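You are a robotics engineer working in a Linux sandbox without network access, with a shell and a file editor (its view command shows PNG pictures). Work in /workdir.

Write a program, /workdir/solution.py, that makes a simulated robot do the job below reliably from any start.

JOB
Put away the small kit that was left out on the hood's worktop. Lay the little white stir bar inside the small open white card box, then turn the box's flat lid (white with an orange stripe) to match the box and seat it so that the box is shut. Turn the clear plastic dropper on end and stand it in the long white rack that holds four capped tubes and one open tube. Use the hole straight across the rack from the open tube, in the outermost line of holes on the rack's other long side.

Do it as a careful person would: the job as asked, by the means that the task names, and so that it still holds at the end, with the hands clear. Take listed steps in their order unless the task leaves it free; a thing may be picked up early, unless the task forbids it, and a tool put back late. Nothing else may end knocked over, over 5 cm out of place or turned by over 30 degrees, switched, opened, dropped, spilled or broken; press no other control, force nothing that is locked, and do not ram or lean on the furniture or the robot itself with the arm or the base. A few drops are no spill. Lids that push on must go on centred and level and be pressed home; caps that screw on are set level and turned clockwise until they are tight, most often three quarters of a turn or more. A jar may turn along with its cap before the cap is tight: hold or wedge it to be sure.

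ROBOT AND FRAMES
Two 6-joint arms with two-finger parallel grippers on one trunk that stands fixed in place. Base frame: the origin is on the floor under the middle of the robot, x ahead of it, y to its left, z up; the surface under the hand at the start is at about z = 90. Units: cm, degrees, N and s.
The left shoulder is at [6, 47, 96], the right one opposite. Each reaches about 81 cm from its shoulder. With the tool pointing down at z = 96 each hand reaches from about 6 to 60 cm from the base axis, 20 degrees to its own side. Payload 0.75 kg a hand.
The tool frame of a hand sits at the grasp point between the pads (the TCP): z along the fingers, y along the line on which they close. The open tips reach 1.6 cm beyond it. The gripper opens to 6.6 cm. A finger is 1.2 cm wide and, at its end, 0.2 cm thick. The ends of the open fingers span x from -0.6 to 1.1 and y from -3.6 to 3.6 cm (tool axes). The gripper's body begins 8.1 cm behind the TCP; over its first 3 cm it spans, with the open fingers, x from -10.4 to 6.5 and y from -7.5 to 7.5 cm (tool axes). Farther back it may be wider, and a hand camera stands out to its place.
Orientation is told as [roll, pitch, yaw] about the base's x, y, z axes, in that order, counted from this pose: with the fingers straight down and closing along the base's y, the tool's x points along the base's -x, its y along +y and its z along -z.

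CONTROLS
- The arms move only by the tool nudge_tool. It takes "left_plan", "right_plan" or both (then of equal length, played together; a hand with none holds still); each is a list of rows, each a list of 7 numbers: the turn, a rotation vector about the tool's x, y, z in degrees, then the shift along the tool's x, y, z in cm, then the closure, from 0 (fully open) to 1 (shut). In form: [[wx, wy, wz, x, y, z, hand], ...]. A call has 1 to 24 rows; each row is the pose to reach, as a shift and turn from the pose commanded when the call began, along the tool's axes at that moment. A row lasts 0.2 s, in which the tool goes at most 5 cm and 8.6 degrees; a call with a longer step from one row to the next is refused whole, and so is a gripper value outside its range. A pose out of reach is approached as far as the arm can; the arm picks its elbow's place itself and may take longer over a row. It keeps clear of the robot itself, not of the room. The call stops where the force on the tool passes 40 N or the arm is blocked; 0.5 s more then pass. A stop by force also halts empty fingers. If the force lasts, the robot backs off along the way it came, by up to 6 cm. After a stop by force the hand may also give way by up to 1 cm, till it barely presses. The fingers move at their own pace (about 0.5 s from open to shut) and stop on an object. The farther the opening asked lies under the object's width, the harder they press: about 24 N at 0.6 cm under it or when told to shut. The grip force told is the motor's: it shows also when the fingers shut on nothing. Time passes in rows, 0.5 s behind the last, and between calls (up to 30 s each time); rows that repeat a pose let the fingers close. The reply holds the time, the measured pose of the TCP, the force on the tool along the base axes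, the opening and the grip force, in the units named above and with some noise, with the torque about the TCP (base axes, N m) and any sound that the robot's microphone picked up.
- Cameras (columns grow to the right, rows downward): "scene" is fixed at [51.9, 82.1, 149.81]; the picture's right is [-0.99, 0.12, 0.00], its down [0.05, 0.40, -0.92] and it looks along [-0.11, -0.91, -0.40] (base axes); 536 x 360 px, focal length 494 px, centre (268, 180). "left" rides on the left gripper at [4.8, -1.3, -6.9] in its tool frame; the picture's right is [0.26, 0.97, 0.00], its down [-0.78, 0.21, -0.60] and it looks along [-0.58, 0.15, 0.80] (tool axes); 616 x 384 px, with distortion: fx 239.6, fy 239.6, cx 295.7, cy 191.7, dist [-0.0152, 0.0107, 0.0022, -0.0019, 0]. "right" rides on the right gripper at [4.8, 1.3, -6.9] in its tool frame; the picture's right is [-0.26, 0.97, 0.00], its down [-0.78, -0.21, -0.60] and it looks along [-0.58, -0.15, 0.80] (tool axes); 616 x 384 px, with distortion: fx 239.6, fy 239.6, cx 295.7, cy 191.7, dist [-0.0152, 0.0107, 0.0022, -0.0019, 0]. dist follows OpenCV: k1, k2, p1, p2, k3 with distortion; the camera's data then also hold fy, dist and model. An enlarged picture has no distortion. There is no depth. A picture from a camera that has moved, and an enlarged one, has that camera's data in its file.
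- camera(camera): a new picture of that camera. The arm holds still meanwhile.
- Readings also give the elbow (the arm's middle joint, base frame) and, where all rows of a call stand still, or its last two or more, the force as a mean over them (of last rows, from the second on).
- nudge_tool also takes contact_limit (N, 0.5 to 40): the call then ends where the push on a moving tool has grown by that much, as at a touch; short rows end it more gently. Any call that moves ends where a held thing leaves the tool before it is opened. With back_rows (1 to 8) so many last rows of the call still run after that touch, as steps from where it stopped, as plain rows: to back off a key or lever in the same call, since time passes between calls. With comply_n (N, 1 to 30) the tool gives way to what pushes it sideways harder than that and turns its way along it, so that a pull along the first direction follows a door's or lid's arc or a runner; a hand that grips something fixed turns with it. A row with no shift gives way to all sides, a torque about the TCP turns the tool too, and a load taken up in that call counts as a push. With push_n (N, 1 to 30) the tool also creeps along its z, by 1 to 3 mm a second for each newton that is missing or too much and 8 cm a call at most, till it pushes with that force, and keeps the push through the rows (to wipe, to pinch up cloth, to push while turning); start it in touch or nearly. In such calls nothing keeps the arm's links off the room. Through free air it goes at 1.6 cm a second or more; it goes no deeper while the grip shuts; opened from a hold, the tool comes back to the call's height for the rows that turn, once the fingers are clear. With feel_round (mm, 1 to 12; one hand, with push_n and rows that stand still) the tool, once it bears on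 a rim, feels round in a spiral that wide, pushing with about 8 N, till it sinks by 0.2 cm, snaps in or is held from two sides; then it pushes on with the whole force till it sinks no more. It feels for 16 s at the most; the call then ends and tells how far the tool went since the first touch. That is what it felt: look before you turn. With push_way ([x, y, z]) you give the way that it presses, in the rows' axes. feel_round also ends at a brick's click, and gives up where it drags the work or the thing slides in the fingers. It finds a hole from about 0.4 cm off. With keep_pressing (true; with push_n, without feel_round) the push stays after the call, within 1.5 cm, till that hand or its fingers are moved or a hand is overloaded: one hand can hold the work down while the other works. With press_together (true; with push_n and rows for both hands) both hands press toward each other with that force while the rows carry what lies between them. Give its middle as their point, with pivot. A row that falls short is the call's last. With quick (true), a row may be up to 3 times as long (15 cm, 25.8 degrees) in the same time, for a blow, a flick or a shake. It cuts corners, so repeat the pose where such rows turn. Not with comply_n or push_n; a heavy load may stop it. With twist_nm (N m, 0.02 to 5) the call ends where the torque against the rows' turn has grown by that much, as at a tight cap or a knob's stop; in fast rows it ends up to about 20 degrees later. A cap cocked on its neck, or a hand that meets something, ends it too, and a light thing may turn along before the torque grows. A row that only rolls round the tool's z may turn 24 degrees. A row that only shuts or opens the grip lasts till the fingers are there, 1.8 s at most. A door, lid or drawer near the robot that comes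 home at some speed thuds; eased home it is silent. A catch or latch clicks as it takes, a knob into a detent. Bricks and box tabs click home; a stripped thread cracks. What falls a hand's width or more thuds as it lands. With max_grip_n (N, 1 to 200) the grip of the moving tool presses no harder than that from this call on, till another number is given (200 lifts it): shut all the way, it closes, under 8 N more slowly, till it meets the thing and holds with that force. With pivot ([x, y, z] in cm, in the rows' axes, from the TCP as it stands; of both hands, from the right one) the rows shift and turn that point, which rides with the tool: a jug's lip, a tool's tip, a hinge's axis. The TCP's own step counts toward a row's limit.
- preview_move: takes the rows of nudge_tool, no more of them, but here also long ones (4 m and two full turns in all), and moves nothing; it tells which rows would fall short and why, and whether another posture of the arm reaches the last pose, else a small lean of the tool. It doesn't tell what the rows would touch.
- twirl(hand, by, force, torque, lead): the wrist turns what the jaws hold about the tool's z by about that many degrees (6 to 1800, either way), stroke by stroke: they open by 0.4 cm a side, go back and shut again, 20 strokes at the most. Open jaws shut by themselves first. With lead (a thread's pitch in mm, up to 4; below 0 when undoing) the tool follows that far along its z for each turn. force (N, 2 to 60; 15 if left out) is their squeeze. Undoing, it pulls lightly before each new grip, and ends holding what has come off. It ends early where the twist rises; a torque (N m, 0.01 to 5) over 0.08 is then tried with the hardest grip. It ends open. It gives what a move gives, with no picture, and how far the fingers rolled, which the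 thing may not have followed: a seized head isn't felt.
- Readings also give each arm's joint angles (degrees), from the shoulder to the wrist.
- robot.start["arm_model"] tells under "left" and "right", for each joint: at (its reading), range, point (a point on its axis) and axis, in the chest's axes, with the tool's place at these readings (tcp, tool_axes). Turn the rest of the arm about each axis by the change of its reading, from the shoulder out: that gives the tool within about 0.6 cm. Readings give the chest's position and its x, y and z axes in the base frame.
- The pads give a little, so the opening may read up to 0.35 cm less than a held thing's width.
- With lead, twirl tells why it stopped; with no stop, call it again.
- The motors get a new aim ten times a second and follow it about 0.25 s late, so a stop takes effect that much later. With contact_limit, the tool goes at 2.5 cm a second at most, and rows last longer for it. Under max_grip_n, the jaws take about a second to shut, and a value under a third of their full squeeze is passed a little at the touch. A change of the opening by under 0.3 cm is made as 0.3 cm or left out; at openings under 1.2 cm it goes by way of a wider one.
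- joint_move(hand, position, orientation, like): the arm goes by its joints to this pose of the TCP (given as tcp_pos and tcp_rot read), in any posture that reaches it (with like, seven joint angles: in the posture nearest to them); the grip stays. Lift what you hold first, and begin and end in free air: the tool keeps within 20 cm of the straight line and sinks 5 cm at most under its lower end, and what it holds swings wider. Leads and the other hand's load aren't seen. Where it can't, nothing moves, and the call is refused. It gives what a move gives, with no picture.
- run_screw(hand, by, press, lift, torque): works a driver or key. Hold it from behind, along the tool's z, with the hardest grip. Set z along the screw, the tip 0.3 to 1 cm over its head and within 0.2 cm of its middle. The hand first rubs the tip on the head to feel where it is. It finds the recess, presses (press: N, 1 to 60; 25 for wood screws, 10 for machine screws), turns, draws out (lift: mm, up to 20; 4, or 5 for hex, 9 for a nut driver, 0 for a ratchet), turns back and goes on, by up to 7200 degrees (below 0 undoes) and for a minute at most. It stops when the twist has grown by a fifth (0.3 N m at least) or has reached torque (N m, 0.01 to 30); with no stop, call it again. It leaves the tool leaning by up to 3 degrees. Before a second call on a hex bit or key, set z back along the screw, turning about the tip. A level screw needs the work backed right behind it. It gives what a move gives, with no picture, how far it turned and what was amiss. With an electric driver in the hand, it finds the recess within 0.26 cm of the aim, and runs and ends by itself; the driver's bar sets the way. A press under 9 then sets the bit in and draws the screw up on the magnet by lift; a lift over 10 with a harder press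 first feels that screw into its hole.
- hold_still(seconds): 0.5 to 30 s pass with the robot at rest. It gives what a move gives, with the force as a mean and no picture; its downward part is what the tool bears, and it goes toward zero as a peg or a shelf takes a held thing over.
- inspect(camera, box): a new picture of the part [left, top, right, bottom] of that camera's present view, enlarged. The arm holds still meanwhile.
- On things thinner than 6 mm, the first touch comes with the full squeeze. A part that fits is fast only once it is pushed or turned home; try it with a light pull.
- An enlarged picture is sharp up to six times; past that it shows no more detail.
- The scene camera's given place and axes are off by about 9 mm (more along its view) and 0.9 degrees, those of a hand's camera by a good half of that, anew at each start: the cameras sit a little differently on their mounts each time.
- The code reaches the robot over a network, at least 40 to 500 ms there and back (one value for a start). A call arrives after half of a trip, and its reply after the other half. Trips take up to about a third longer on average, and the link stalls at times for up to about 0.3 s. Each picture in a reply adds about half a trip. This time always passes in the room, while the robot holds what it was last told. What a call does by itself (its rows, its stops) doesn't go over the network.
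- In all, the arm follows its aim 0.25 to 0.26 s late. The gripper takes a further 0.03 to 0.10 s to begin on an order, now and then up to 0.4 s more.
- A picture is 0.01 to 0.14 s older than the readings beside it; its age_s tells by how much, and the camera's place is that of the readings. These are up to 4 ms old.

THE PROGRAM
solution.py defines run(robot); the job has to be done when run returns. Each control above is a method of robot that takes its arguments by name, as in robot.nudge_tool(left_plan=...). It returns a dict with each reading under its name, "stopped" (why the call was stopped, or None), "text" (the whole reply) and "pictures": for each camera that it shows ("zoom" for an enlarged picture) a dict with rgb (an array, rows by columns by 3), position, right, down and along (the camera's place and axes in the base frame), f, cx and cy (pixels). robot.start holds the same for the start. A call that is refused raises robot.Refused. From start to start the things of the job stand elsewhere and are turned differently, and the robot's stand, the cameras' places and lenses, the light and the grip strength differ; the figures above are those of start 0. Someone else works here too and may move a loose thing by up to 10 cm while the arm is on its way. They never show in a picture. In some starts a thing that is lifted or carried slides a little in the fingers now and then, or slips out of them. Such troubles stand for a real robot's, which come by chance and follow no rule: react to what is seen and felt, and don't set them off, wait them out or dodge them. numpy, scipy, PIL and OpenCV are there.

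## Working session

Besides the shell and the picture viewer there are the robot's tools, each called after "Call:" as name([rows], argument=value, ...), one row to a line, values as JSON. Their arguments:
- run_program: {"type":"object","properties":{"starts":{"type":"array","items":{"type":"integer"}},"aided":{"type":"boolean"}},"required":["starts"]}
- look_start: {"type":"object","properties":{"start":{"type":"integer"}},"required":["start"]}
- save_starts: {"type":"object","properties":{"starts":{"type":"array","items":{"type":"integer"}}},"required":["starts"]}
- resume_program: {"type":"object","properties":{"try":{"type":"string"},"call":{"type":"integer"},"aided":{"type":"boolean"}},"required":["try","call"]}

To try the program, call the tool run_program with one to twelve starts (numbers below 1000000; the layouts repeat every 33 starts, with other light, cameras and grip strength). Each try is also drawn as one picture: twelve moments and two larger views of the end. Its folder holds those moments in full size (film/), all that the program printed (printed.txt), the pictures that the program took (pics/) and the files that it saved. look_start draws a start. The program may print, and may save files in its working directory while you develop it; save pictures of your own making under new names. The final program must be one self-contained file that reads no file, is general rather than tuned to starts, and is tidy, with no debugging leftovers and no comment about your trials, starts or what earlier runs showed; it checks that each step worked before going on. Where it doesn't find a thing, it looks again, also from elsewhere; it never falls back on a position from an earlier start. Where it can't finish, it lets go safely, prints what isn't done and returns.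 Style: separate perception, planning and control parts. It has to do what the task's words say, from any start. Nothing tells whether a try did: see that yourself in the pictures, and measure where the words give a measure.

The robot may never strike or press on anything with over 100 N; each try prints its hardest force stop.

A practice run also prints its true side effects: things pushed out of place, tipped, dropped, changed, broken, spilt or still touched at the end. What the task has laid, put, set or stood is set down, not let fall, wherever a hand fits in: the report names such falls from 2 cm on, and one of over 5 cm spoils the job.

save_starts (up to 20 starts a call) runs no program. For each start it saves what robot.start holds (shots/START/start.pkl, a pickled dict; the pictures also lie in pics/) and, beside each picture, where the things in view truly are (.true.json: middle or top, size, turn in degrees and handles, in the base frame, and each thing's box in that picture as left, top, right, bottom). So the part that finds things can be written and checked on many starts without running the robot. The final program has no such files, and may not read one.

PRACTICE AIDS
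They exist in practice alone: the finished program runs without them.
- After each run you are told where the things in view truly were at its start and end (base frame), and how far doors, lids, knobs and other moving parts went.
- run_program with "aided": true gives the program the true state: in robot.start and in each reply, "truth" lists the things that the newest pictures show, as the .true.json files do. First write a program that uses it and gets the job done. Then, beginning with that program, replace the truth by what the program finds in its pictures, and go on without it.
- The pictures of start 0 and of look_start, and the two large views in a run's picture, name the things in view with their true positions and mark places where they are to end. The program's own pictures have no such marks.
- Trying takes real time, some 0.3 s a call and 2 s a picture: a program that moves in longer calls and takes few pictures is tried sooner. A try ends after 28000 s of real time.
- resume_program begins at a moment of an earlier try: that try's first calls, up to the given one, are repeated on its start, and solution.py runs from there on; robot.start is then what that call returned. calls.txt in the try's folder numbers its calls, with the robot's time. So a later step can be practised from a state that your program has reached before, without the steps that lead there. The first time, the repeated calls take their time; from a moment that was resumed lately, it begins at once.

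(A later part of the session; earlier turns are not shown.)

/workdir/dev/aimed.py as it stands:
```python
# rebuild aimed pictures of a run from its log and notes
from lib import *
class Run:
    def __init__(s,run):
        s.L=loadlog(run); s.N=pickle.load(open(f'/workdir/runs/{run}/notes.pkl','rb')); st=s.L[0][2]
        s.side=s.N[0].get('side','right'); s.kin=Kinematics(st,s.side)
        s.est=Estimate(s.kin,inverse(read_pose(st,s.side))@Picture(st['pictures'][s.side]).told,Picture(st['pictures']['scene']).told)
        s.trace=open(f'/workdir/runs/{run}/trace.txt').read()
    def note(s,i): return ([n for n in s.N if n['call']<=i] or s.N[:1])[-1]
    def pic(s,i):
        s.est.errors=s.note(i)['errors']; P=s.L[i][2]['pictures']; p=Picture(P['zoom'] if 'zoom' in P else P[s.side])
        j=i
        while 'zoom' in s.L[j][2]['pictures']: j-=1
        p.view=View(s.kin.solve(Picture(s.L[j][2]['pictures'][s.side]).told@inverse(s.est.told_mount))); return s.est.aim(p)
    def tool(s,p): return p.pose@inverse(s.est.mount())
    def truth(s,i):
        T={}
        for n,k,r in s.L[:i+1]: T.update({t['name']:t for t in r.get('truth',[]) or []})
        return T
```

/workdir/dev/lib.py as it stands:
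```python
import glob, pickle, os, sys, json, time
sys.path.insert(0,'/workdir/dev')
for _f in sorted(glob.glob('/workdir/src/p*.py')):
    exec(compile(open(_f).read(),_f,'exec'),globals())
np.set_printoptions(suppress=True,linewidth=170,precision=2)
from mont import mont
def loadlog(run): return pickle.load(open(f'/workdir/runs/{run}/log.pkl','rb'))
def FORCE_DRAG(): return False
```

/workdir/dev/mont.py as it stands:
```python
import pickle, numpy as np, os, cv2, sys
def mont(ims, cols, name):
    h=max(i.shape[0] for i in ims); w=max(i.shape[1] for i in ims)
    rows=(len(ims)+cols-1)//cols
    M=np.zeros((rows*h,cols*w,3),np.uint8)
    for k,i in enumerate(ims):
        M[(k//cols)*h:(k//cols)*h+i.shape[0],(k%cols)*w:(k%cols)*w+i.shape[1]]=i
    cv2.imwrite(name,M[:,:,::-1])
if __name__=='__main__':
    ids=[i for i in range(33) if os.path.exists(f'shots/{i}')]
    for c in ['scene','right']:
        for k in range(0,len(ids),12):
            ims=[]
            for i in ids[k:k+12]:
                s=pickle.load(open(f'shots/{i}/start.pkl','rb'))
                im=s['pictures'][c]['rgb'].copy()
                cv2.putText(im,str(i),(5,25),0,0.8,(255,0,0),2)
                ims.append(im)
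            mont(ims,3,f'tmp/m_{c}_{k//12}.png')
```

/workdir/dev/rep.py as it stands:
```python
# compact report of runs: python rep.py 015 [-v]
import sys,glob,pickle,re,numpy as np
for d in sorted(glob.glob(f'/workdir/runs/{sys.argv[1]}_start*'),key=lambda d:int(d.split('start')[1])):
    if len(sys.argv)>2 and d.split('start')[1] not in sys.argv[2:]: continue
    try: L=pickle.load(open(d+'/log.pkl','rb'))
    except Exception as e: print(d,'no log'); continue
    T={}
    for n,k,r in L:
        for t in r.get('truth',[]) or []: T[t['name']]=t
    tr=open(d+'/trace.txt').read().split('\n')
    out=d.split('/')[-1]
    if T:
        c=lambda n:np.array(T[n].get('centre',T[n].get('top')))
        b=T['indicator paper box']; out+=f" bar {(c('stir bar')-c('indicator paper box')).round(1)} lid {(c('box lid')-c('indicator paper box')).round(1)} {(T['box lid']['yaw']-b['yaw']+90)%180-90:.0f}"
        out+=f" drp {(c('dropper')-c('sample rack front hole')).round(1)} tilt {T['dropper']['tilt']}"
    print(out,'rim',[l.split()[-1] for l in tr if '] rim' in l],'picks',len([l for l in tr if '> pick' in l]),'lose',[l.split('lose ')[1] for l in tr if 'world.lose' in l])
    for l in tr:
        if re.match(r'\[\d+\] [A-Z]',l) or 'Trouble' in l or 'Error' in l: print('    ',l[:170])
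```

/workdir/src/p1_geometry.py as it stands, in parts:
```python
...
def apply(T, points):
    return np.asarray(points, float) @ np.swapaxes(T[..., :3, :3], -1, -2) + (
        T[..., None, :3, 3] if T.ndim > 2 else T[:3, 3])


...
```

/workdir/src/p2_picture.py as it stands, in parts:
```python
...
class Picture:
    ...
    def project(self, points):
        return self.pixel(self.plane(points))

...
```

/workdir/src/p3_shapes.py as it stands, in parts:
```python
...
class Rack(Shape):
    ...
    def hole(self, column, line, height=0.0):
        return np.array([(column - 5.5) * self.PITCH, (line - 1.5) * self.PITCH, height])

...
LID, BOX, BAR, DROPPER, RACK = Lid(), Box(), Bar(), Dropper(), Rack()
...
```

Call:
run_program(starts=[35,45,48,49,50,51,52,53,54,55,56,59], aided=true)

```text
start 35: the program ran to its end; ended at 419 s after 189 calls; force stops 0; side effects: none; picture: runs/040_start35/film.png
truly, at the start (base frame, cm): stir bar middle [42.5, -24.3, 90.5], turned 31.0 degrees; indicator paper box middle [33.3, -12.7, 91.4], turned 163.0 degrees; dropper middle [48.0, -13.3, 90.7], turned 56.0 degrees; sample rack front hole top [60.2, -16.5, 90.5], turned -92.0 degrees; heat knob middle [32.9, -31.5, 96.6], turned to 0.0 degrees (shut 0.0, open 270.0); large flask middle [44.8, -36.0, 110.1], turned -104.0 degrees; thermometer middle [44.8, -36.4, 116.6], turned -135.0 degrees; stir knob middle [32.9, -41.0, 96.6], turned to 90.0 degrees (shut 0.0, open 270.0); hotplate stirrer middle [41.3, -36.2, 115.0], turned -90.0 degrees; small beaker middle [60.0, 41.0, 93.6], turned -125.0 degrees; box lid middle [38.0, -5.0, 90.1], turned -90.0 degrees; teaspoon middle [58.5, 60.5, 90.7], turned -84.0 degrees; battery balance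 tare key middle [65.1, 49.1, 93.6], slid to -0.0 (shut 0.0, open 0.2); tube cap middle [65.7, -24.3, 99.9], turned -115.0 degrees; tube cap middle [65.8, -22.4, 99.9], turned -70.0 degrees; tube cap middle [65.8, -20.5, 99.9], turned -105.0 degrees
truly, at the end (base frame, cm): indicator paper box middle [33.5, -12.3, 91.4], turned 163.0 degrees; dropper middle [59.4, -15.8, 98.2], turned -38.0 degrees; sample rack front hole top [60.2, -16.4, 90.5], turned -92.0 degrees; stir knob middle [32.9, -41.0, 96.6], turned to 90.0 degrees (shut 0.0, open 270.0); heat knob middle [32.9, -31.5, 96.6], turned to 0.0 degrees (shut 0.0, open 270.0); large flask middle [44.8, -36.0, 110.1], turned -104.0 degrees; thermometer middle [44.8, -36.4, 116.6], turned -135.0 degrees; hotplate power switch middle [39.9, -44.2, 92.9], turned to 11.0 degrees (shut -11.0, open 11.0); hotplate stirrer middle [41.3, -36.2, 115.0], turned -90.0 degrees; box lid middle [33.5, -12.3, 92.9], turned -17.0 degrees; funnel adaptor middle [41.2, -74.3, 107.9], turned -131.0 degrees; filter funnel middle [41.5, -73.7, 118.7], turned -104.0 degrees; funnel clamp middle [38.7, -77.1, 111.0], turned -131.0 degrees; filter flask middle [41.9, -73.6, 99.6], turned -131.0 degrees; retort stand middle [42.9, -71.5, 121.0], turned -90.0 degrees
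truly, parts that move: heat knob turns from 0 (shut) to 270 (open) degrees: 0 at the start, 0 to 0 on the way, 0 at the end; stir knob turns from 0 (shut) to 270 (open) degrees: 90 at the start, 90 to 90 on the way, 90 at the end; battery balance tare key slides from 0 (shut) to 2 (open) mm: -0 at the start, -0 to -0 on the way, -0 at the end; hotplate power switch turns from -11 (shut) to 11 (open) degrees: 11 at the start, 11 to 11 on the way, 11 at the end
 cpu 42s calls 190

start 45: the program ran to its end; ended at 384 s after 212 calls; force stops 0; side effects: none; picture: runs/040_start45/film.png
truly, at the start (base frame, cm): stir bar middle [41.3, -9.5, 90.5], turned -126.0 degrees; indicator paper box middle [47.0, -2.6, 91.3], turned 23.0 degrees; dropper middle [55.0, -3.0, 90.7], turned -90.0 degrees; sample rack front hole top [65.2, -6.5, 90.5], turned -92.0 degrees; heat knob middle [37.9, -21.5, 96.6], turned to 0.0 degrees (shut 0.0, open 270.0); box lid middle [43.0, 5.0, 90.1], turned -90.0 degrees; stir knob middle [37.9, -31.0, 96.6], turned to 90.0 degrees (shut 0.0, open 270.0); large flask middle [49.8, -26.0, 110.1], turned -104.0 degrees; thermometer middle [49.8, -26.4, 116.6], turned -135.0 degrees; hotplate stirrer middle [46.3, -26.2, 115.0], turned -90.0 degrees; rubber stopper middle [66.0, 27.0, 103.7], turned -60.0 degrees
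truly, at the end (base frame, cm): indicator paper box middle [47.3, -2.4, 91.3], turned 23.0 degrees; dropper middle [64.5, -6.0, 98.2], turned -77.0 degrees; sample rack front hole top [65.2, -6.5, 90.5], turned -92.0 degrees; stir knob middle [37.9, -31.0, 96.6], turned to 90.0 degrees (shut 0.0, open 270.0); heat knob middle [37.9, -21.5, 96.6], turned to 0.0 degrees (shut 0.0, open 270.0); hotplate power switch middle [44.9, -34.3, 92.9], turned to 11.0 degrees (shut -11.0, open 11.0); large flask middle [49.8, -26.0, 110.1], turned -104.0 degrees; thermometer middle [49.8, -26.4, 116.6], turned -135.0 degrees; funnel clamp middle [43.7, -67.1, 111.0], turned -131.0 degrees; hotplate stirrer middle [46.3, -26.2, 115.0], turned -90.0 degrees; funnel adaptor middle [46.2, -64.3, 107.9], turned -131.0 degrees; filter funnel middle [46.5, -63.8, 118.7], turned -104.0 degrees; filter flask middle [46.9, -63.6, 99.6], turned -131.0 degrees; retort stand middle [47.9, -61.5, 121.0], turned -90.0 degrees
truly, parts that move: heat knob turns from 0 (shut) to 270 (open) degrees: 0 at the start, 0 to 0 on the way, 0 at the end; stir knob turns from 0 (shut) to 270 (open) degrees: 90 at the start, 90 to 90 on the way, 90 at the end; hotplate power switch turns from -11 (shut) to 11 (open) degrees: 11 at the start, 11 to 11 on the way, 11 at the end
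 cpu 50s calls 213

start 48: the program ran to its end; ended at 430 s after 234 calls; force stops 0; side effects: none; picture: runs/040_start48/film.png
truly, at the start (base frame, cm): stir bar middle [47.0, -15.8, 90.5], turned -29.0 degrees; indicator paper box middle [41.8, -9.0, 91.3], turned -149.0 degrees; dropper middle [55.5, -10.4, 90.7], turned -81.0 degrees; sample rack front hole top [65.2, -11.5, 90.5], turned -92.0 degrees; heat knob middle [37.9, -26.5, 96.6], turned to 0.0 degrees (shut 0.0, open 270.0); stir knob middle [37.9, -36.0, 96.6], turned to 90.0 degrees (shut 0.0, open 270.0); large flask middle [49.8, -31.0, 110.1], turned -104.0 degrees; thermometer middle [49.8, -31.4, 116.6], turned -135.0 degrees; hotplate stirrer middle [46.3, -31.2, 115.0], turned -90.0 degrees; small beaker middle [65.0, 46.0, 93.6], turned -125.0 degrees; box lid middle [43.0, 0.0, 90.1], turned -90.0 degrees; teaspoon middle [63.5, 65.5, 90.7], turned -84.0 degrees; battery balance tare key middle [70.1, 54.1, 93.6], slid to -0.0 (shut 0.0, open 0.2); rubber stopper middle [66.0, 22.0, 103.7], turned -60.0 degrees; mixer switch middle [70.1, 32.6, 92.9], turned to -11.0 degrees (shut -11.0, open 11.0); small flask middle [66.0, 22.0, 96.8], turned -60.0 degrees
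truly, at the end (base frame, cm): indicator paper box middle [42.1, -9.0, 91.3], turned -150.0 degrees; dropper middle [64.4, -11.0, 98.2], turned -60.0 degrees; sample rack front hole top [65.2, -11.5, 90.5], turned -91.0 degrees; stir knob middle [37.9, -36.0, 96.6], turned to 90.0 degrees (shut 0.0, open 270.0); heat knob middle [37.9, -26.5, 96.6], turned to 0.0 degrees (shut 0.0, open 270.0); hotplate power switch middle [44.9, -39.2, 92.9], turned to 11.0 degrees (shut -11.0, open 11.0); large flask middle [49.8, -31.0, 110.1], turned -104.0 degrees; thermometer middle [49.8, -31.4, 116.6], turned -135.0 degrees; hotplate stirrer middle [46.3, -31.2, 115.0], turned -90.0 degrees; filter flask middle [46.9, -68.6, 99.6], turned -131.0 degrees
truly, parts that move: heat knob turns from 0 (shut) to 270 (open) degrees: 0 at the start, 0 to 0 on the way, 0 at the end; stir knob turns from 0 (shut) to 270 (open) degrees: 90 at the start, 90 to 90 on the way, 90 at the end; battery balance tare key slides from 0 (shut) to 2 (open) mm: -0 at the start, -0 to -0 on the way, -0 at the end; mixer switch turns from -11 (shut) to 11 (open) degrees: -11 at the start, -11 to -11 on the way, -11 at the end; stand clamp jaw turns from 0 (shut) to 55 (open) degrees: 0.3 at the start, 0.3 to 0.3 on the way, 0.3 at the end; hotplate power switch turns from -11 (shut) to 11 (open) degrees: 11 at the start, 11 to 11 on the way, 11 at the end
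 cpu 47s calls 235

start 49: the program ran to its end; ended at 382 s after 186 calls; force stops 0; side effects: none; picture: runs/040_start49/film.png
truly, at the start (base frame, cm): stir bar middle [37.2, -13.3, 90.5], turned -77.0 degrees; indicator paper box middle [47.8, -19.7, 91.3], turned 33.0 degrees; dropper middle [54.2, -6.2, 90.7], turned 76.0 degrees; sample rack front hole top [65.2, -16.5, 90.5], turned -92.0 degrees; heat knob middle [37.9, -31.5, 96.6], turned to 0.0 degrees (shut 0.0, open 270.0); stir knob middle [37.9, -41.0, 96.6], turned to 90.0 degrees (shut 0.0, open 270.0); large flask middle [49.8, -36.0, 110.1], turned -104.0 degrees; thermometer middle [49.8, -36.4, 116.6], turned -135.0 degrees; hotplate stirrer middle [46.3, -36.2, 115.0], turned -90.0 degrees; small beaker middle [65.0, 41.0, 93.6], turned -125.0 degrees; teaspoon middle [63.5, 60.5, 90.7], turned -84.0 degrees; box lid middle [43.0, -5.0, 90.1], turned -90.0 degrees; battery balance tare key middle [70.1, 49.1, 93.6], slid to -0.0 (shut 0.0, open 0.2); rubber stopper middle [66.0, 17.0, 103.7], turned -60.0 degrees; medium beaker middle [68.0, 73.0, 94.8], turned -62.0 degrees; tube cap middle [70.7, -24.3, 99.9], turned -115.0 degrees
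truly, at the end (base frame, cm): indicator paper box middle [48.0, -19.6, 91.3], turned 33.0 degrees; dropper middle [64.4, -15.8, 98.2], turned -76.0 degrees; sample rack front hole top [65.2, -16.5, 90.5], turned -91.0 degrees; stir knob middle [37.9, -41.0, 96.6], turned to 90.0 degrees (shut 0.0, open 270.0); heat knob middle [37.9, -31.5, 96.6], turned to 0.0 degrees (shut 0.0, open 270.0); large flask middle [49.8, -36.0, 110.1], turned -104.0 degrees; thermometer middle [49.8, -36.4, 116.6], turned -135.0 degrees; hotplate stirrer middle [46.3, -36.2, 115.0], turned -90.0 degrees; stand clamp jaw middle [47.7, -72.4, 110.9], turned to 0.3 degrees (shut 0.0, open 55.0); funnel adaptor middle [46.2, -74.3, 107.9], turned -131.0 degrees; filter funnel middle [46.5, -73.7, 118.7], turned -104.0 degrees; funnel clamp middle [43.7, -77.1, 111.0], turned -131.0 degrees; box lid middle [48.0, -19.6, 92.9], turned 33.0 degrees
truly, parts that move: heat knob turns from 0 (shut) to 270 (open) degrees: 0 at the start, 0 to 0 on the way, 0 at the end; stir knob turns from 0 (shut) to 270 (open) degrees: 90 at the start, 90 to 90 on the way, 90 at the end; battery balance tare key slides from 0 (shut) to 2 (open) mm: -0 at the start, -0 to -0 on the way, -0 at the end; stand clamp jaw turns from 0 (shut) to 55 (open) degrees: 0.3 at the start, 0.3 to 0.3 on the way, 0.3 at the end
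 cpu 39s calls 187

start 50: the program ran to its end; ended at 453 s after 263 calls; force stops 0; side effects: none; picture: runs/040_start50/film.png
truly, at the start (base frame, cm): stir bar middle [39.3, -28.8, 90.5], turned 96.0 degrees; indicator paper box middle [49.0, -24.5, 91.3], turned -82.0 degrees; dropper middle [55.0, -18.0, 90.7], turned -90.0 degrees; sample rack front hole top [65.2, -21.5, 90.5], turned -92.0 degrees; large flask middle [49.8, -41.0, 110.1], turned -104.0 degrees; heat knob middle [37.9, -36.5, 96.6], turned to 0.0 degrees (shut 0.0, open 270.0); stir knob middle [37.9, -46.0, 96.6], turned to 90.0 degrees (shut 0.0, open 270.0); hotplate stirrer middle [46.3, -41.2, 115.0], turned -90.0 degrees; teaspoon middle [63.5, 55.5, 90.7], turned -84.0 degrees; small beaker middle [65.0, 36.0, 93.6], turned -125.0 degrees; battery balance tare key middle [70.1, 44.0, 93.6], slid to -0.0 (shut 0.0, open 0.2); tube cap middle [70.7, -29.3, 99.9], turned -115.0 degrees; box lid middle [43.0, -10.0, 90.1], turned -90.0 degrees; tube cap middle [70.8, -27.4, 99.9], turned -70.0 degrees; medium beaker middle [68.0, 68.0, 94.8], turned -62.0 degrees; tube cap middle [70.8, -25.5, 99.9], turned -105.0 degrees
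truly, at the end (base frame, cm): indicator paper box middle [49.2, -24.6, 91.3], turned -82.0 degrees; dropper middle [64.4, -20.8, 98.2], turned -35.0 degrees; sample rack front hole top [65.3, -21.5, 90.5], turned -92.0 degrees; heat knob middle [37.9, -36.5, 96.6], turned to 0.0 degrees (shut 0.0, open 270.0); large flask middle [49.8, -41.0, 110.1], turned -104.0 degrees; hotplate stirrer middle [46.3, -41.2, 115.0], turned -90.0 degrees; box lid middle [49.2, -24.6, 92.9], turned -82.0 degrees
truly, parts that move: heat knob turns from 0 (shut) to 270 (open) degrees: 0 at the start, 0 to 0 on the way, 0 at the end; stir knob turns from 0 (shut) to 270 (open) degrees: 90 at the start, 90 to 90 on the way, 90 at the end; battery balance tare key slides from 0 (shut) to 2 (open) mm: -0 at the start, -0 to -0 on the way, -0 at the end
[225] Trying again: the dropper does not stand upright in its hole. cpu 52s calls 264

start 51: the program ran to its end; ended at 719 s after 399 calls; force stops 0; side effects: none; picture: runs/040_start51/film.png
truly, at the start (base frame, cm): stir bar middle [47.8, -10.7, 90.5], turned 63.0 degrees; indicator paper box middle [37.4, -2.7, 91.4], turned 68.0 degrees; dropper middle [54.8, 4.6, 90.7], turned 100.0 degrees; sample rack front hole top [65.2, -6.5, 90.5], turned -92.0 degrees; funnel clamp middle [43.7, -67.1, 111.0], turned -131.0 degrees; funnel adaptor middle [46.2, -64.3, 107.9], turned -131.0 degrees; filter cake middle [46.6, -63.7, 116.7], turned -89.0 degrees; filter funnel middle [46.5, -63.8, 118.7], turned -104.0 degrees; stand clamp thumb screw middle [50.6, -64.2, 111.0], turned to 0.0 degrees (shut 0.0, open 720.0); filter flask middle [46.9, -63.6, 99.6], turned -131.0 degrees; spare hose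 middle [38.0, -81.2, 89.1]; retort stand middle [47.9, -61.5, 121.0], turned -90.0 degrees; box lid middle [43.0, 5.0, 90.1], turned -90.0 degrees; pliers middle [42.4, -89.0, 90.7], turned 178.0 degrees; pliers handle middle [41.3, -91.8, 90.6], turned to 0.0 degrees (shut 0.0, open 24.0); spout cap middle [56.5, -96.4, 103.2], turned -172.0 degrees
truly, at the end (base frame, cm): indicator paper box middle [37.5, -2.5, 91.4], turned 72.0 degrees; dropper middle [63.9, -5.0, 97.4], turned -51.0 degrees; stir knob middle [37.9, -31.0, 96.6], turned to 90.0 degrees (shut 0.0, open 270.0); heat knob middle [37.9, -21.5, 96.6], turned to 0.0 degrees (shut 0.0, open 270.0); hotplate power switch middle [44.9, -34.3, 92.9], turned to 11.0 degrees (shut -11.0, open 11.0); large flask middle [49.8, -26.0, 110.1], turned -104.0 degrees; thermometer middle [49.8, -26.5, 116.6], turned -135.0 degrees; funnel clamp middle [43.7, -67.1, 111.0], turned -131.0 degrees; funnel adaptor middle [46.2, -64.3, 107.9], turned -131.0 degrees; filter cake middle [46.6, -63.7, 116.7], turned -89.0 degrees; filter funnel middle [46.5, -63.8, 118.7], turned -104.0 degrees; hotplate stirrer middle [46.3, -26.2, 115.0], turned -90.0 degrees; filter flask middle [46.9, -63.6, 99.6], turned -131.0 degrees; retort stand middle [47.9, -61.5, 121.0], turned -90.0 degrees
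truly, parts that move: stand clamp thumb screw turns from 0 (shut) to 720 (open) degrees: 0 at the start, 0 to 0 on the way, 0 at the end; pliers handle turns from 0 (shut) to 24 (open) degrees: 0 at the start, 0 to 0 on the way, 0 at the end; stir knob turns from 0 (shut) to 270 (open) degrees: 90 at the start, 90 to 90 on the way, 90 at the end; hotplate power switch turns from -11 (shut) to 11 (open) degrees: 11 at the start, 11 to 11 on the way, 11 at the end; heat knob turns from 0 (shut) to 270 (open) degrees: 0 at the start, 0 to 0 on the way, 0 at the end
eft the tool; the commanded pose is now the measured one).
[126] Trying again: the lid has left the fingers.
[227] Trying again: the dropper does not stand upright in its hole.
[266] Trying again: the dropper does not stand upright in its hole.
[305] Trying again: the dropper does not stand upright in its hole.
[350] Trying again: the dropper does not stand upright in its hole.
[391] Trying again: the dropper does not stand upright in its hole.
[397] The dropper stands in its hole, but it leans. cpu 56s calls 400

start 52: the program ran to its end; ended at 395 s after 225 calls; force stops 0; side effects: none; picture: runs/040_start52/film.png
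truly, at the start (base frame, cm): stir bar middle [45.1, -23.0, 90.5], turned -12.0 degrees; indicator paper box middle [37.4, -14.8, 91.4], turned 118.0 degrees; dropper middle [53.7, -10.8, 90.7], turned 76.0 degrees; sample rack front hole top [65.2, -16.5, 90.5], turned -92.0 degrees; heat knob middle [37.9, -31.5, 96.6], turned to 0.0 degrees (shut 0.0, open 270.0); large flask middle [49.8, -36.0, 110.1], turned -104.0 degrees; stir knob middle [37.9, -41.0, 96.6], turned to 90.0 degrees (shut 0.0, open 270.0); thermometer middle [49.8, -36.4, 116.6], turned -135.0 degrees; hotplate stirrer middle [46.3, -36.2, 115.0], turned -90.0 degrees; small beaker middle [65.0, 41.0, 93.6], turned -125.0 degrees; teaspoon middle [63.5, 60.5, 90.7], turned -84.0 degrees; box lid middle [43.0, -5.0, 90.1], turned -90.0 degrees; battery balance tare key middle [70.1, 49.1, 93.6], slid to -0.0 (shut 0.0, open 0.2); tube cap middle [70.7, -24.3, 99.9], turned -115.0 degrees; tube cap middle [70.8, -22.4, 99.9], turned -70.0 degrees; tube cap middle [70.8, -20.5, 99.9], turned -105.0 degrees
truly, at the end (base frame, cm): indicator paper box middle [37.5, -14.6, 91.4], turned 118.0 degrees; dropper middle [64.4, -15.8, 98.3], turned -133.0 degrees; sample rack front hole top [64.9, -16.4, 90.5], turned -91.0 degrees; stir knob middle [37.9, -41.0, 96.6], turned to 90.0 degrees (shut 0.0, open 270.0); heat knob middle [37.9, -31.5, 96.6], turned to 0.0 degrees (shut 0.0, open 270.0); large flask middle [49.8, -36.0, 110.1], turned -104.0 degrees; thermometer middle [49.8, -36.4, 116.6], turned -135.0 degrees; hotplate stirrer middle [46.3, -36.2, 115.0], turned -90.0 degrees; box lid middle [37.5, -14.6, 92.9], turned -62.0 degrees
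truly, parts that move: heat knob turns from 0 (shut) to 270 (open) degrees: 0 at the start, 0 to 0 on the way, 0 at the end; stir knob turns from 0 (shut) to 270 (open) degrees: 90 at the start, 90 to 90 on the way, 90 at the end; battery balance tare key slides from 0 (shut) to 2 (open) mm: -0 at the start, -0 to -0 on the way, -0 at the end; hotplate power switch turns from -11 (shut) to 11 (open) degrees: 11 at the start, 11 to 11 on the way, 11 at the end
[184] Trying again: the dropper does not stand upright in its hole. cpu 42s calls 226

start 53: the program ran to its end; ended at 331 s after 186 calls; force stops 0; side effects: none; picture: runs/040_start53/film.png
truly, at the start (base frame, cm): stir bar middle [46.7, -19.6, 90.5], turned -65.0 degrees; indicator paper box middle [40.6, -12.5, 91.3], turned 178.0 degrees; dropper middle [51.9, -16.2, 90.7], turned -76.0 degrees; sample rack front hole top [65.2, -16.5, 90.5], turned -92.0 degrees; heat knob middle [37.9, -31.5, 96.6], turned to 0.0 degrees (shut 0.0, open 270.0); large flask middle [49.8, -36.0, 110.1], turned -104.0 degrees; stir knob middle [37.9, -41.0, 96.6], turned to 90.0 degrees (shut 0.0, open 270.0); thermometer middle [49.8, -36.4, 116.6], turned -135.0 degrees; hotplate stirrer middle [46.3, -36.2, 115.0], turned -90.0 degrees; small beaker middle [65.0, 41.0, 93.6], turned -125.0 degrees; box lid middle [43.0, -5.0, 90.1], turned -90.0 degrees; teaspoon middle [63.5, 60.5, 90.7], turned -84.0 degrees; battery balance tare key middle [70.1, 49.1, 93.6], slid to -0.0 (shut 0.0, open 0.2); rubber stopper middle [66.0, 17.0, 103.7], turned -60.0 degrees; tube cap middle [70.7, -24.3, 99.9], turned -115.0 degrees; tube cap middle [70.8, -22.4, 99.9], turned -70.0 degrees
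truly, at the end (base frame, cm): indicator paper box middle [40.7, -12.2, 91.3], turned 178.0 degrees; dropper middle [64.4, -15.8, 98.2], turned -63.0 degrees; sample rack front hole top [65.2, -16.5, 90.5], turned -92.0 degrees; stir knob middle [37.9, -41.0, 96.6], turned to 90.0 degrees (shut 0.0, open 270.0); heat knob middle [37.9, -31.5, 96.6], turned to 0.0 degrees (shut 0.0, open 270.0); large flask middle [49.8, -36.0, 110.1], turned -104.0 degrees; thermometer middle [49.8, -36.4, 116.6], turned -135.0 degrees; hotplate stirrer middle [46.3, -36.2, 115.0], turned -90.0 degrees; stand clamp jaw middle [47.7, -72.4, 110.9], turned to 0.3 degrees (shut 0.0, open 55.0); funnel adaptor middle [46.2, -74.3, 107.9], turned -131.0 degrees; box lid middle [40.7, -12.2, 92.9], turned -1.0 degrees; filter funnel middle [46.5, -73.7, 118.7], turned -104.0 degrees; funnel clamp middle [43.7, -77.1, 111.0], turned -131.0 degrees
truly, parts that move: heat knob turns from 0 (shut) to 270 (open) degrees: 0 at the start, 0 to 0 on the way, 0 at the end; stir knob turns from 0 (shut) to 270 (open) degrees: 90 at the start, 90 to 90 on the way, 90 at the end; battery balance tare key slides from 0 (shut) to 2 (open) mm: -0 at the start, -0 to -0 on the way, -0 at the end; stand clamp jaw turns from 0 (shut) to 55 (open) degrees: 0.3 at the start, 0.3 to 0.3 on the way, 0.3 at the end
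 cpu 43s calls 187

start 54: the program ran to its end; ended at 388 s after 217 calls; force stops 0; side effects: none; picture: runs/040_start54/film.png
truly, at the start (base frame, cm): stir bar middle [41.4, -15.2, 90.5], turned -55.0 degrees; indicator paper box middle [56.0, -13.7, 91.3], turned -7.0 degrees; dropper middle [62.1, -12.4, 90.7], turned 90.0 degrees; sample rack front hole top [70.2, -11.5, 90.5], turned -92.0 degrees; heat knob middle [42.9, -26.5, 96.6], turned to 0.0 degrees (shut 0.0, open 270.0); stir knob middle [42.9, -36.0, 96.6], turned to 90.0 degrees (shut 0.0, open 270.0); large flask middle [54.8, -31.0, 110.1], turned -104.0 degrees; thermometer middle [54.8, -31.4, 116.6], turned -135.0 degrees; hotplate stirrer middle [51.3, -31.2, 115.0], turned -90.0 degrees; small beaker middle [70.0, 46.0, 93.6], turned -125.0 degrees; box lid middle [48.0, 0.0, 90.1], turned -90.0 degrees; teaspoon middle [68.5, 65.5, 90.7], turned -84.0 degrees; battery balance tare key middle [75.1, 54.1, 93.6], slid to -0.0 (shut 0.0, open 0.2); rubber stopper middle [71.0, 22.0, 103.7], turned -60.0 degrees; mixer switch middle [75.1, 32.6, 92.9], turned to -11.0 degrees (shut -11.0, open 11.0); small flask middle [71.0, 22.0, 96.8], turned -60.0 degrees
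truly, at the end (base frame, cm): indicator paper box middle [51.1, -12.1, 91.3], turned -8.0 degrees; dropper middle [69.4, -10.9, 98.2], turned -49.0 degrees; sample rack front hole top [70.2, -11.5, 90.5], turned -92.0 degrees; stir knob middle [42.9, -36.0, 96.6], turned to 90.0 degrees (shut 0.0, open 270.0); heat knob middle [42.9, -26.5, 96.6], turned to 0.0 degrees (shut 0.0, open 270.0); hotplate power switch middle [49.9, -39.2, 92.9], turned to 11.0 degrees (shut -11.0, open 11.0); large flask middle [54.8, -31.0, 110.1], turned -104.0 degrees; thermometer middle [54.8, -31.4, 116.6], turned -135.0 degrees; hotplate stirrer middle [51.3, -31.2, 115.0], turned -90.0 degrees; funnel clamp middle [48.7, -72.1, 111.0], turned -131.0 degrees; funnel adaptor middle [51.2, -69.3, 107.9], turned -131.0 degrees; filter funnel middle [51.5, -68.7, 118.7], turned -104.0 degrees
truly, parts that move: heat knob turns from 0 (shut) to 270 (open) degrees: 0 at the start, 0 to 0 on the way, 0 at the end; stir knob turns from 0 (shut) to 270 (open) degrees: 90 at the start, 90 to 90 on the way, 90 at the end; battery balance tare key slides from 0 (shut) to 2 (open) mm: -0 at the start, -0 to -0 on the way, -0 at the end; mixer switch turns from -11 (shut) to 11 (open) degrees: -11 at the start, -11 to -11 on the way, -11 at the end; hotplate power switch turns from -11 (shut) to 11 (open) degrees: 11 at the start, 11 to 11 on the way, 11 at the end
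 cpu 49s calls 218

start 55: the program ran to its end; ended at 593 s after 260 calls; force stops 0; side effects: none; picture: runs/040_start55/film.png
truly, at the start (base frame, cm): stir bar middle [40.6, 1.8, 90.5], turned -60.0 degrees; indicator paper box middle [40.4, -5.8, 91.3], turned 93.0 degrees; dropper middle [47.9, 5.2, 90.7], turned 63.0 degrees; sample rack front hole top [60.2, -1.5, 90.5], turned -92.0 degrees; heat knob middle [32.9, -16.5, 96.6], turned to 0.0 degrees (shut 0.0, open 270.0); thermometer middle [44.8, -21.4, 116.6], turned -135.0 degrees; large flask middle [44.8, -21.0, 110.1], turned -104.0 degrees; box lid middle [38.0, 10.0, 90.1], turned -90.0 degrees; stir knob middle [32.9, -26.0, 96.6], turned to 90.0 degrees (shut 0.0, open 270.0); hotplate stirrer middle [41.3, -21.2, 115.0], turned -90.0 degrees; rubber stopper middle [61.0, 32.0, 103.7], turned -60.0 degrees; tube cap middle [65.7, -9.3, 99.9], turned -115.0 degrees; tube cap middle [65.8, -7.4, 99.9], turned -70.0 degrees; tube cap middle [65.8, -5.5, 99.9], turned -105.0 degrees; tube cap middle [65.9, -3.6, 99.9], turned -120.0 degrees; sample rack middle [63.1, -0.7, 92.6], turned -92.0 degrees
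truly, at the end (base frame, cm): stir bar middle [37.7, -7.3, 90.9], turned 110.0 degrees; indicator paper box middle [37.7, -7.5, 91.3], turned 112.0 degrees; dropper middle [59.3, -0.9, 98.2], turned -90.0 degrees; sample rack front hole top [60.0, -1.5, 90.5], turned -91.0 degrees; stir knob middle [32.9, -26.0, 96.6], turned to 90.0 degrees (shut 0.0, open 270.0); funnel clamp middle [38.7, -62.1, 111.0], turned -131.0 degrees; heat knob middle [32.9, -16.5, 96.6], turned to 0.0 degrees (shut 0.0, open 270.0); funnel adaptor middle [41.2, -59.3, 107.9], turned -131.0 degrees; stand clamp jaw middle [42.7, -57.4, 110.9], turned to 0.3 degrees (shut 0.0, open 55.0); hotplate power switch middle [39.9, -29.3, 92.9], turned to 11.0 degrees (shut -11.0, open 11.0); large flask middle [44.8, -21.0, 110.1], turned -104.0 degrees; thermometer middle [44.8, -21.4, 116.6], turned -135.0 degrees; filter flask middle [41.9, -58.6, 99.6], turned -131.0 degrees; stand clamp thumb screw middle [45.7, -59.2, 111.0], turned to 0.0 degrees (shut 0.0, open 720.0); hotplate stirrer middle [41.3, -21.2, 115.0], turned -90.0 degrees; retort stand middle [42.9, -56.5, 121.0], turned -90.0 degrees
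truly, parts that move: heat knob turns from 0 (shut) to 270 (open) degrees: 0 at the start, 0 to 0 on the way, 0 at the end; stir knob turns from 0 (shut) to 270 (open) degrees: 90 at the start, 90 to 90 on the way, 90 at the end; stand clamp jaw turns from 0 (shut) to 55 (open) degrees: 0.3 at the start, 0.3 to 0.3 on the way, 0.3 at the end; hotplate power switch turns from -11 (shut) to 11 (open) degrees: 11 at the start, 11 to 11 on the way, 11 at the end; stand clamp thumb screw turns from 0 (shut) to 720 (open) degrees: 0 at the start, 0 to 0 on the way, 0 at the end
[221] Trying again: the dropper does not stand upright in its hole. cpu 120s calls 261

start 56: the program ran to its end; ended at 476 s after 245 calls; force stops 0; side effects: none; picture: runs/040_start56/film.png
truly, at the start (base frame, cm): stir bar middle [37.5, -17.5, 90.5], turned -7.0 degrees; indicator paper box middle [33.3, -7.3, 91.4], turned -7.0 degrees; dropper middle [46.9, -9.7, 90.7], turned 81.0 degrees; sample rack front hole top [60.2, -11.5, 90.5], turned -92.0 degrees; heat knob middle [32.9, -26.5, 96.6], turned to 0.0 degrees (shut 0.0, open 270.0); thermometer middle [44.8, -31.4, 116.6], turned -135.0 degrees; large flask middle [44.8, -31.0, 110.1], turned -104.0 degrees; stir knob middle [32.9, -36.0, 96.6], turned to 90.0 degrees (shut 0.0, open 270.0); hotplate stirrer middle [41.3, -31.2, 115.0], turned -90.0 degrees; box lid middle [38.0, 0.0, 90.1], turned -90.0 degrees; small beaker middle [60.0, 46.0, 93.6], turned -125.0 degrees; tube cap middle [65.7, -19.3, 99.9], turned -115.0 degrees; tube cap middle [65.8, -17.4, 99.9], turned -70.0 degrees; rubber stopper middle [61.0, 22.0, 103.7], turned -60.0 degrees; teaspoon middle [58.5, 65.5, 90.7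], turned -84.0 degrees; tube cap middle [65.8, -15.5, 99.9], turned -105.0 degrees
truly, at the end (base frame, cm): indicator paper box middle [33.4, -7.0, 91.4], turned -7.0 degrees; dropper middle [59.4, -10.6, 98.2], turned -78.0 degrees; sample rack front hole top [60.2, -11.3, 90.5], turned -92.0 degrees; stir knob middle [32.9, -36.0, 96.6], turned to 90.0 degrees (shut 0.0, open 270.0); heat knob middle [32.9, -26.5, 96.6], turned to 0.0 degrees (shut 0.0, open 270.0); hotplate power switch middle [39.9, -39.2, 92.9], turned to 11.0 degrees (shut -11.0, open 11.0); large flask middle [44.8, -31.0, 110.1], turned -104.0 degrees; thermometer middle [44.8, -31.4, 116.6], turned -135.0 degrees; hotplate stirrer middle [41.3, -31.2, 115.0], turned -90.0 degrees; funnel adaptor middle [41.2, -69.3, 107.9], turned -131.0 degrees; filter funnel middle [41.5, -68.7, 118.7], turned -104.0 degrees; funnel clamp middle [38.7, -72.1, 111.0], turned -131.0 degrees; filter flask middle [41.9, -68.6, 99.6], turned -131.0 degrees; retort stand middle [42.9, -66.5, 121.0], turned -90.0 degrees; box lid middle [33.4, -7.0, 92.9], turned 174.0 degrees
truly, parts that move: heat knob turns from 0 (shut) to 270 (open) degrees: 0 at the start, 0 to 0 on the way, 0 at the end; stir knob turns from 0 (shut) to 270 (open) degrees: 90 at the start, 90 to 90 on the way, 90 at the end; hotplate power switch turns from -11 (shut) to 11 (open) degrees: 11 at the start, 11 to 11 on the way, 11 at the end
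[204] Trying again: the dropper does not stand upright in its hole. cpu 48s calls 246

start 59: the program ran to its end; ended at 520 s after 263 calls; force stops 0; side effects: none; picture: runs/040_start59/film.png
truly, at the start (base frame, cm): stir bar middle [40.7, -15.9, 90.5], turned -27.0 degrees; indicator paper box middle [49.3, -23.7, 91.3], turned -166.0 degrees; dropper middle [51.8, -4.5, 90.7], turned 105.0 degrees; sample rack front hole top [65.2, -16.5, 90.5], turned -92.0 degrees; heat knob middle [37.9, -31.5, 96.6], turned to 0.0 degrees (shut 0.0, open 270.0); large flask middle [49.8, -36.0, 110.1], turned -104.0 degrees; thermometer middle [49.8, -36.4, 116.6], turned -135.0 degrees; hotplate stirrer middle [46.3, -36.2, 115.0], turned -90.0 degrees; box lid middle [43.0, -5.0, 90.1], turned -90.0 degrees; small beaker middle [65.0, 41.0, 93.6], turned -125.0 degrees; teaspoon middle [63.5, 60.5, 90.7], turned -84.0 degrees; battery balance tare key middle [70.1, 49.0, 93.6], slid to -0.0 (shut 0.0, open 0.2); rubber stopper middle [66.0, 17.0, 103.7], turned -60.0 degrees; medium beaker middle [68.0, 73.0, 94.8], turned -62.0 degrees; mixer cup middle [77.0, 30.0, 100.0], slid to -0.0 (shut 0.0, open 0.4); small flask middle [66.0, 17.0, 96.8], turned -60.0 degrees
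truly, at the end (base frame, cm): indicator paper box middle [50.5, -22.1, 91.3], turned -146.0 degrees; dropper middle [64.5, -15.7, 98.2], turned -87.0 degrees; sample rack front hole top [65.2, -16.4, 90.5], turned -92.0 degrees; stir knob middle [37.9, -41.0, 96.6], turned to 90.0 degrees (shut 0.0, open 270.0); heat knob middle [37.9, -31.5, 96.6], turned to 0.0 degrees (shut 0.0, open 270.0); large flask middle [49.8, -36.0, 110.1], turned -104.0 degrees; thermometer middle [49.8, -36.4, 116.6], turned -135.0 degrees; hotplate stirrer middle [46.3, -36.2, 115.0], turned -90.0 degrees; box lid middle [50.5, -22.1, 92.9], turned 34.0 degrees
truly, parts that move: heat knob turns from 0 (shut) to 270 (open) degrees: 0 at the start, 0 to 0 on the way, 0 at the end; battery balance tare key slides from 0 (shut) to 2 (open) mm: -0 at the start, -0 to -0 on the way, -0 at the end; mixer cup slides from 0 (shut) to 4 (open) mm: -0 at the start, -0 to -0 on the way, -0 at the end; stir knob turns from 0 (shut) to 270 (open) degrees: 90 at the start, 90 to 90 on the way, 90 at the end
[221] Trying again: the dropper does not stand upright in its hole. cpu 150s calls 264
```

```bash
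cd /workdir && python dev/rep.py 040 | grep -v "not stand upright" && cp -r src tmp/src_040; for s in 50 51 52 55 56 59 35 45 48 49 53 54; do echo $s; grep -h "standing" runs/040_start$s/trace.txt | cut -c1-80; done
```

```text
040_start35 bar [ 0.1  0.  -0.5] lid [0.  0.  1.5] 0 drp [-0.8  0.6  7.7] tilt 92 rim [] picks 3 lose []
040_start45 bar [ 0.1  0.3 -0.4] lid [0.  0.  1.6] 0 drp [-0.7  0.5  7.7] tilt 88 rim [] picks 4 lose []
040_start48 bar [-0.3 -0.1 -0.4] lid [0.  0.  1.6] 1 drp [-0.8  0.5  7.7] tilt 90 rim [] picks 4 lose []
040_start49 bar [ 0.   0.2 -0.4] lid [0.  0.  1.6] 0 drp [-0.8  0.7  7.7] tilt 91 rim [] picks 3 lose []
040_start50 bar [ 0.  -0.1 -0.4] lid [0.  0.  1.6] 0 drp [-0.9  0.7  7.7] tilt 92 rim [] picks 4 lose []
040_start51 bar [-0.4  0.1 -0.5] lid [0.  0.  1.5] -4 drp [-1.4  3.2  6.9] tilt 107 rim [] picks 4 lose ['lid']
     [124] Trying again: a move was cut short (stopped in row 2 (right hand): the held thing left the tool; the commanded pose is now the measured one).
     [126] Trying again: the lid has left the fingers.
     [397] The dropper stands in its hole, but it leans.
040_start52 bar [-0.1  0.2 -0.5] lid [0.  0.  1.5] 0 drp [-0.5  0.6  7.8] tilt 86 rim [] picks 3 lose []
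040_start53 bar [ 0.   0.2 -0.4] lid [0.  0.  1.6] 1 drp [-0.8  0.7  7.7] tilt 91 rim [] picks 3 lose []
040_start54 bar [ 0.   0.1 -0.4] lid [0.  0.  1.6] 0 drp [-0.8  0.6  7.7] tilt 92 rim [] picks 4 lose []
040_start55 bar [ 0.   0.2 -0.4] lid [0.  0.  1.6] 1 drp [-0.7  0.6  7.7] tilt 87 rim [] picks 4 lose []
040_start56 bar [ 0.   0.1 -0.5] lid [0.  0.  1.5] 1 drp [-0.8  0.7  7.7] tilt 90 rim [] picks 3 lose ['box']
040_start59 bar [ 0.2 -0.1 -0.4] lid [0.  0.  1.6] 0 drp [-0.7  0.7  7.7] tilt 90 rim [] picks 4 lose ['stir bar']
50
[225] standing 0.3796544 [-0.49  0.19] [-20.1   10.62]
[231] standing 0.37659436 [-0.5  0.3] [-17.7    9.64]
[261] standing 0.35463324 [0.1 0.5] [-8.45  2.37]
51
[227] standing 0.4000113 [-0.11  0.5 ] [ 18.17 -17.03]
[233] standing 0.4280806 [-0.5  0.5] [ 20.72 -16.46]
[266] standing 0.52899027 [-0.2  0.5] [-17.75   8.08]
[272] standing 0.53042245 [-0.3  0.3] [-17.06  10.32]
[305] standing 0.408881 [-0.5  0.5] [-16.42  21.  ]
[311] standing 0.3756244 [-0.5  0.5] [-16.69  20.97]
[350] standing 0.49239296 [-0.1  0.4] [-19.11   0.33]
[356] standing 0.43105358 [-0.1  0.5] [-18.82  -0.65]
[391] standing 0.37860814 [-0.5  0.5] [-17.63  20.07]
[397] standing 0.40018165 [-0.5  0.5] [-15.95  20.26]
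52
[184] standing 0.28586978 [0.  0.5] [-22.78  11.39]
[190] standing 0.25033385 [-0.1  0.5] [-21.16  11.53]
[223] standing 0.25585085 [-0.2  0.5] [-2.05  4.79]
55
[221] standing 0.48889598 [0.2 0.5] [19.26  6.43]
[227] standing 0.4949783 [0.3 0.5] [18.7   6.45]
[258] standing 0.41787136 [-0.1  0.5] [-5.12  3.42]
56
[204] standing 0.41421235 [-0.5  0.5] [-17.9    3.91]
[210] standing 0.42718792 [-0.5  0.5] [-18.2    3.58]
[243] standing 0.48957533 [0.  0.5] [-7.09  6.77]
59
[221] standing 0.42037013 [-0.5  0.3] [-17.8    7.44]
[227] standing 0.40730435 [-0.3  0.3] [-18.93   8.03]
[261] standing 0.31273174 [0.4 0.5] [-8.13  4.41]
35
[187] standing 0.44159165 [-0.1  0.4] [-5.12  2.05]
45
[210] standing 0.50986075 [-0.4  0.5] [-2.4   2.74]
48
[232] standing 0.39548084 [0.1 0.5] [-7.81  2.72]
49
[184] standing 0.39279416 [0.2 0.5] [-6.47  2.05]
53
[184] standing 0.4623613 [-0.3  0.5] [-4.45  3.08]
54
[215] standing 0.49784192 [-0.4  0.5] [-3.42  2.4 ]
```

```bash
cd /workdir && cat > /tmp/t.py <<'EOF'
from aimed import *
from mont import mont
import re
ims=[]
for run in ['040_start56']:
    R=Run(run)
    cs=[int(m) for m in re.findall(r'\[(\d+)\] standing',R.trace)]
    for c in (cs[0],cs[-1]):
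        idx=[i for i in range(c-6,c+1) if R.L[i][0]=='camera']
        for i in idx:
            p=R.pic(i); N=R.note(i); m=apply(N['stays']['rack'],RACK.hole(6,0,3.5)); u,v=p.project(m[None])[0].astype(int)
            im=R.L[i][2]['pictures']['right']['rgb']; im=cv2.copyMakeBorder(im,100,100,100,100,0)[v+100-70:v+100+60,u+100-75:u+100+75]
            ims.append(cv2.resize(im,None,fx=5,fy=5,interpolation=cv2.INTER_CUBIC))
mont(ims,2,'/workdir/tmp/a.png')
EOF
dev/x /tmp/t.py; cat dev/exp_drop.py
```

```text
# ---- experiment: repeated placing of the dropper with several inclines
def _truth_line():
    T=_L.truth; d=T['dropper']; h=T['sample rack front hole']
    return f"tilt {d['tilt']} yaw {d['yaw']} c {(np.array(d['centre'])-h['top']).round(1)} rack {T['sample rack']['centre']}"
def _run(robot):
    job=Job(robot); job.attempt(job.prepare); job.attempt(job.survey); place=InRack()
    def first():
        world=job.world
        if job.load is None:
            job.find(DROPPER,RACK)
            cost, _ = job.planner.transfer(DROPPER, place, job.arm.joints)
            stopover = job.planner.stopover(DROPPER, place, job.arm.joints) if cost > 4 else None
            if stopover and job.planner.transfer(DROPPER, stopover, job.arm.joints)[0] + 1 < cost:
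                job.pick(DROPPER, stopover); job.put(stopover)
            job.pick(DROPPER, place)
    InRack.INCLINE=_INC[0]; job.attempt(first)
    there=False
    for inc,nxt in zip(_INC,_INC[1:]+[None]):
        seated=job.nestle(place,job.set_down(place,there)); a=_truth_line(); job.let_go(place,seated); job.arm.grip(FULL_OPENING)
        T=job.dropper_in_rack(); _note(job,0,0)
        print('EXP',inc,a,'->',_truth_line(),'seen',None if T is None else np.degrees(np.arccos(-(T@DROPPER.axis)[2,0])))
        if T is None or nxt is None: break
        InRack.INCLINE=nxt
        job.right_dropper(T,place); there=True
        print('regripped',_truth_line())
```

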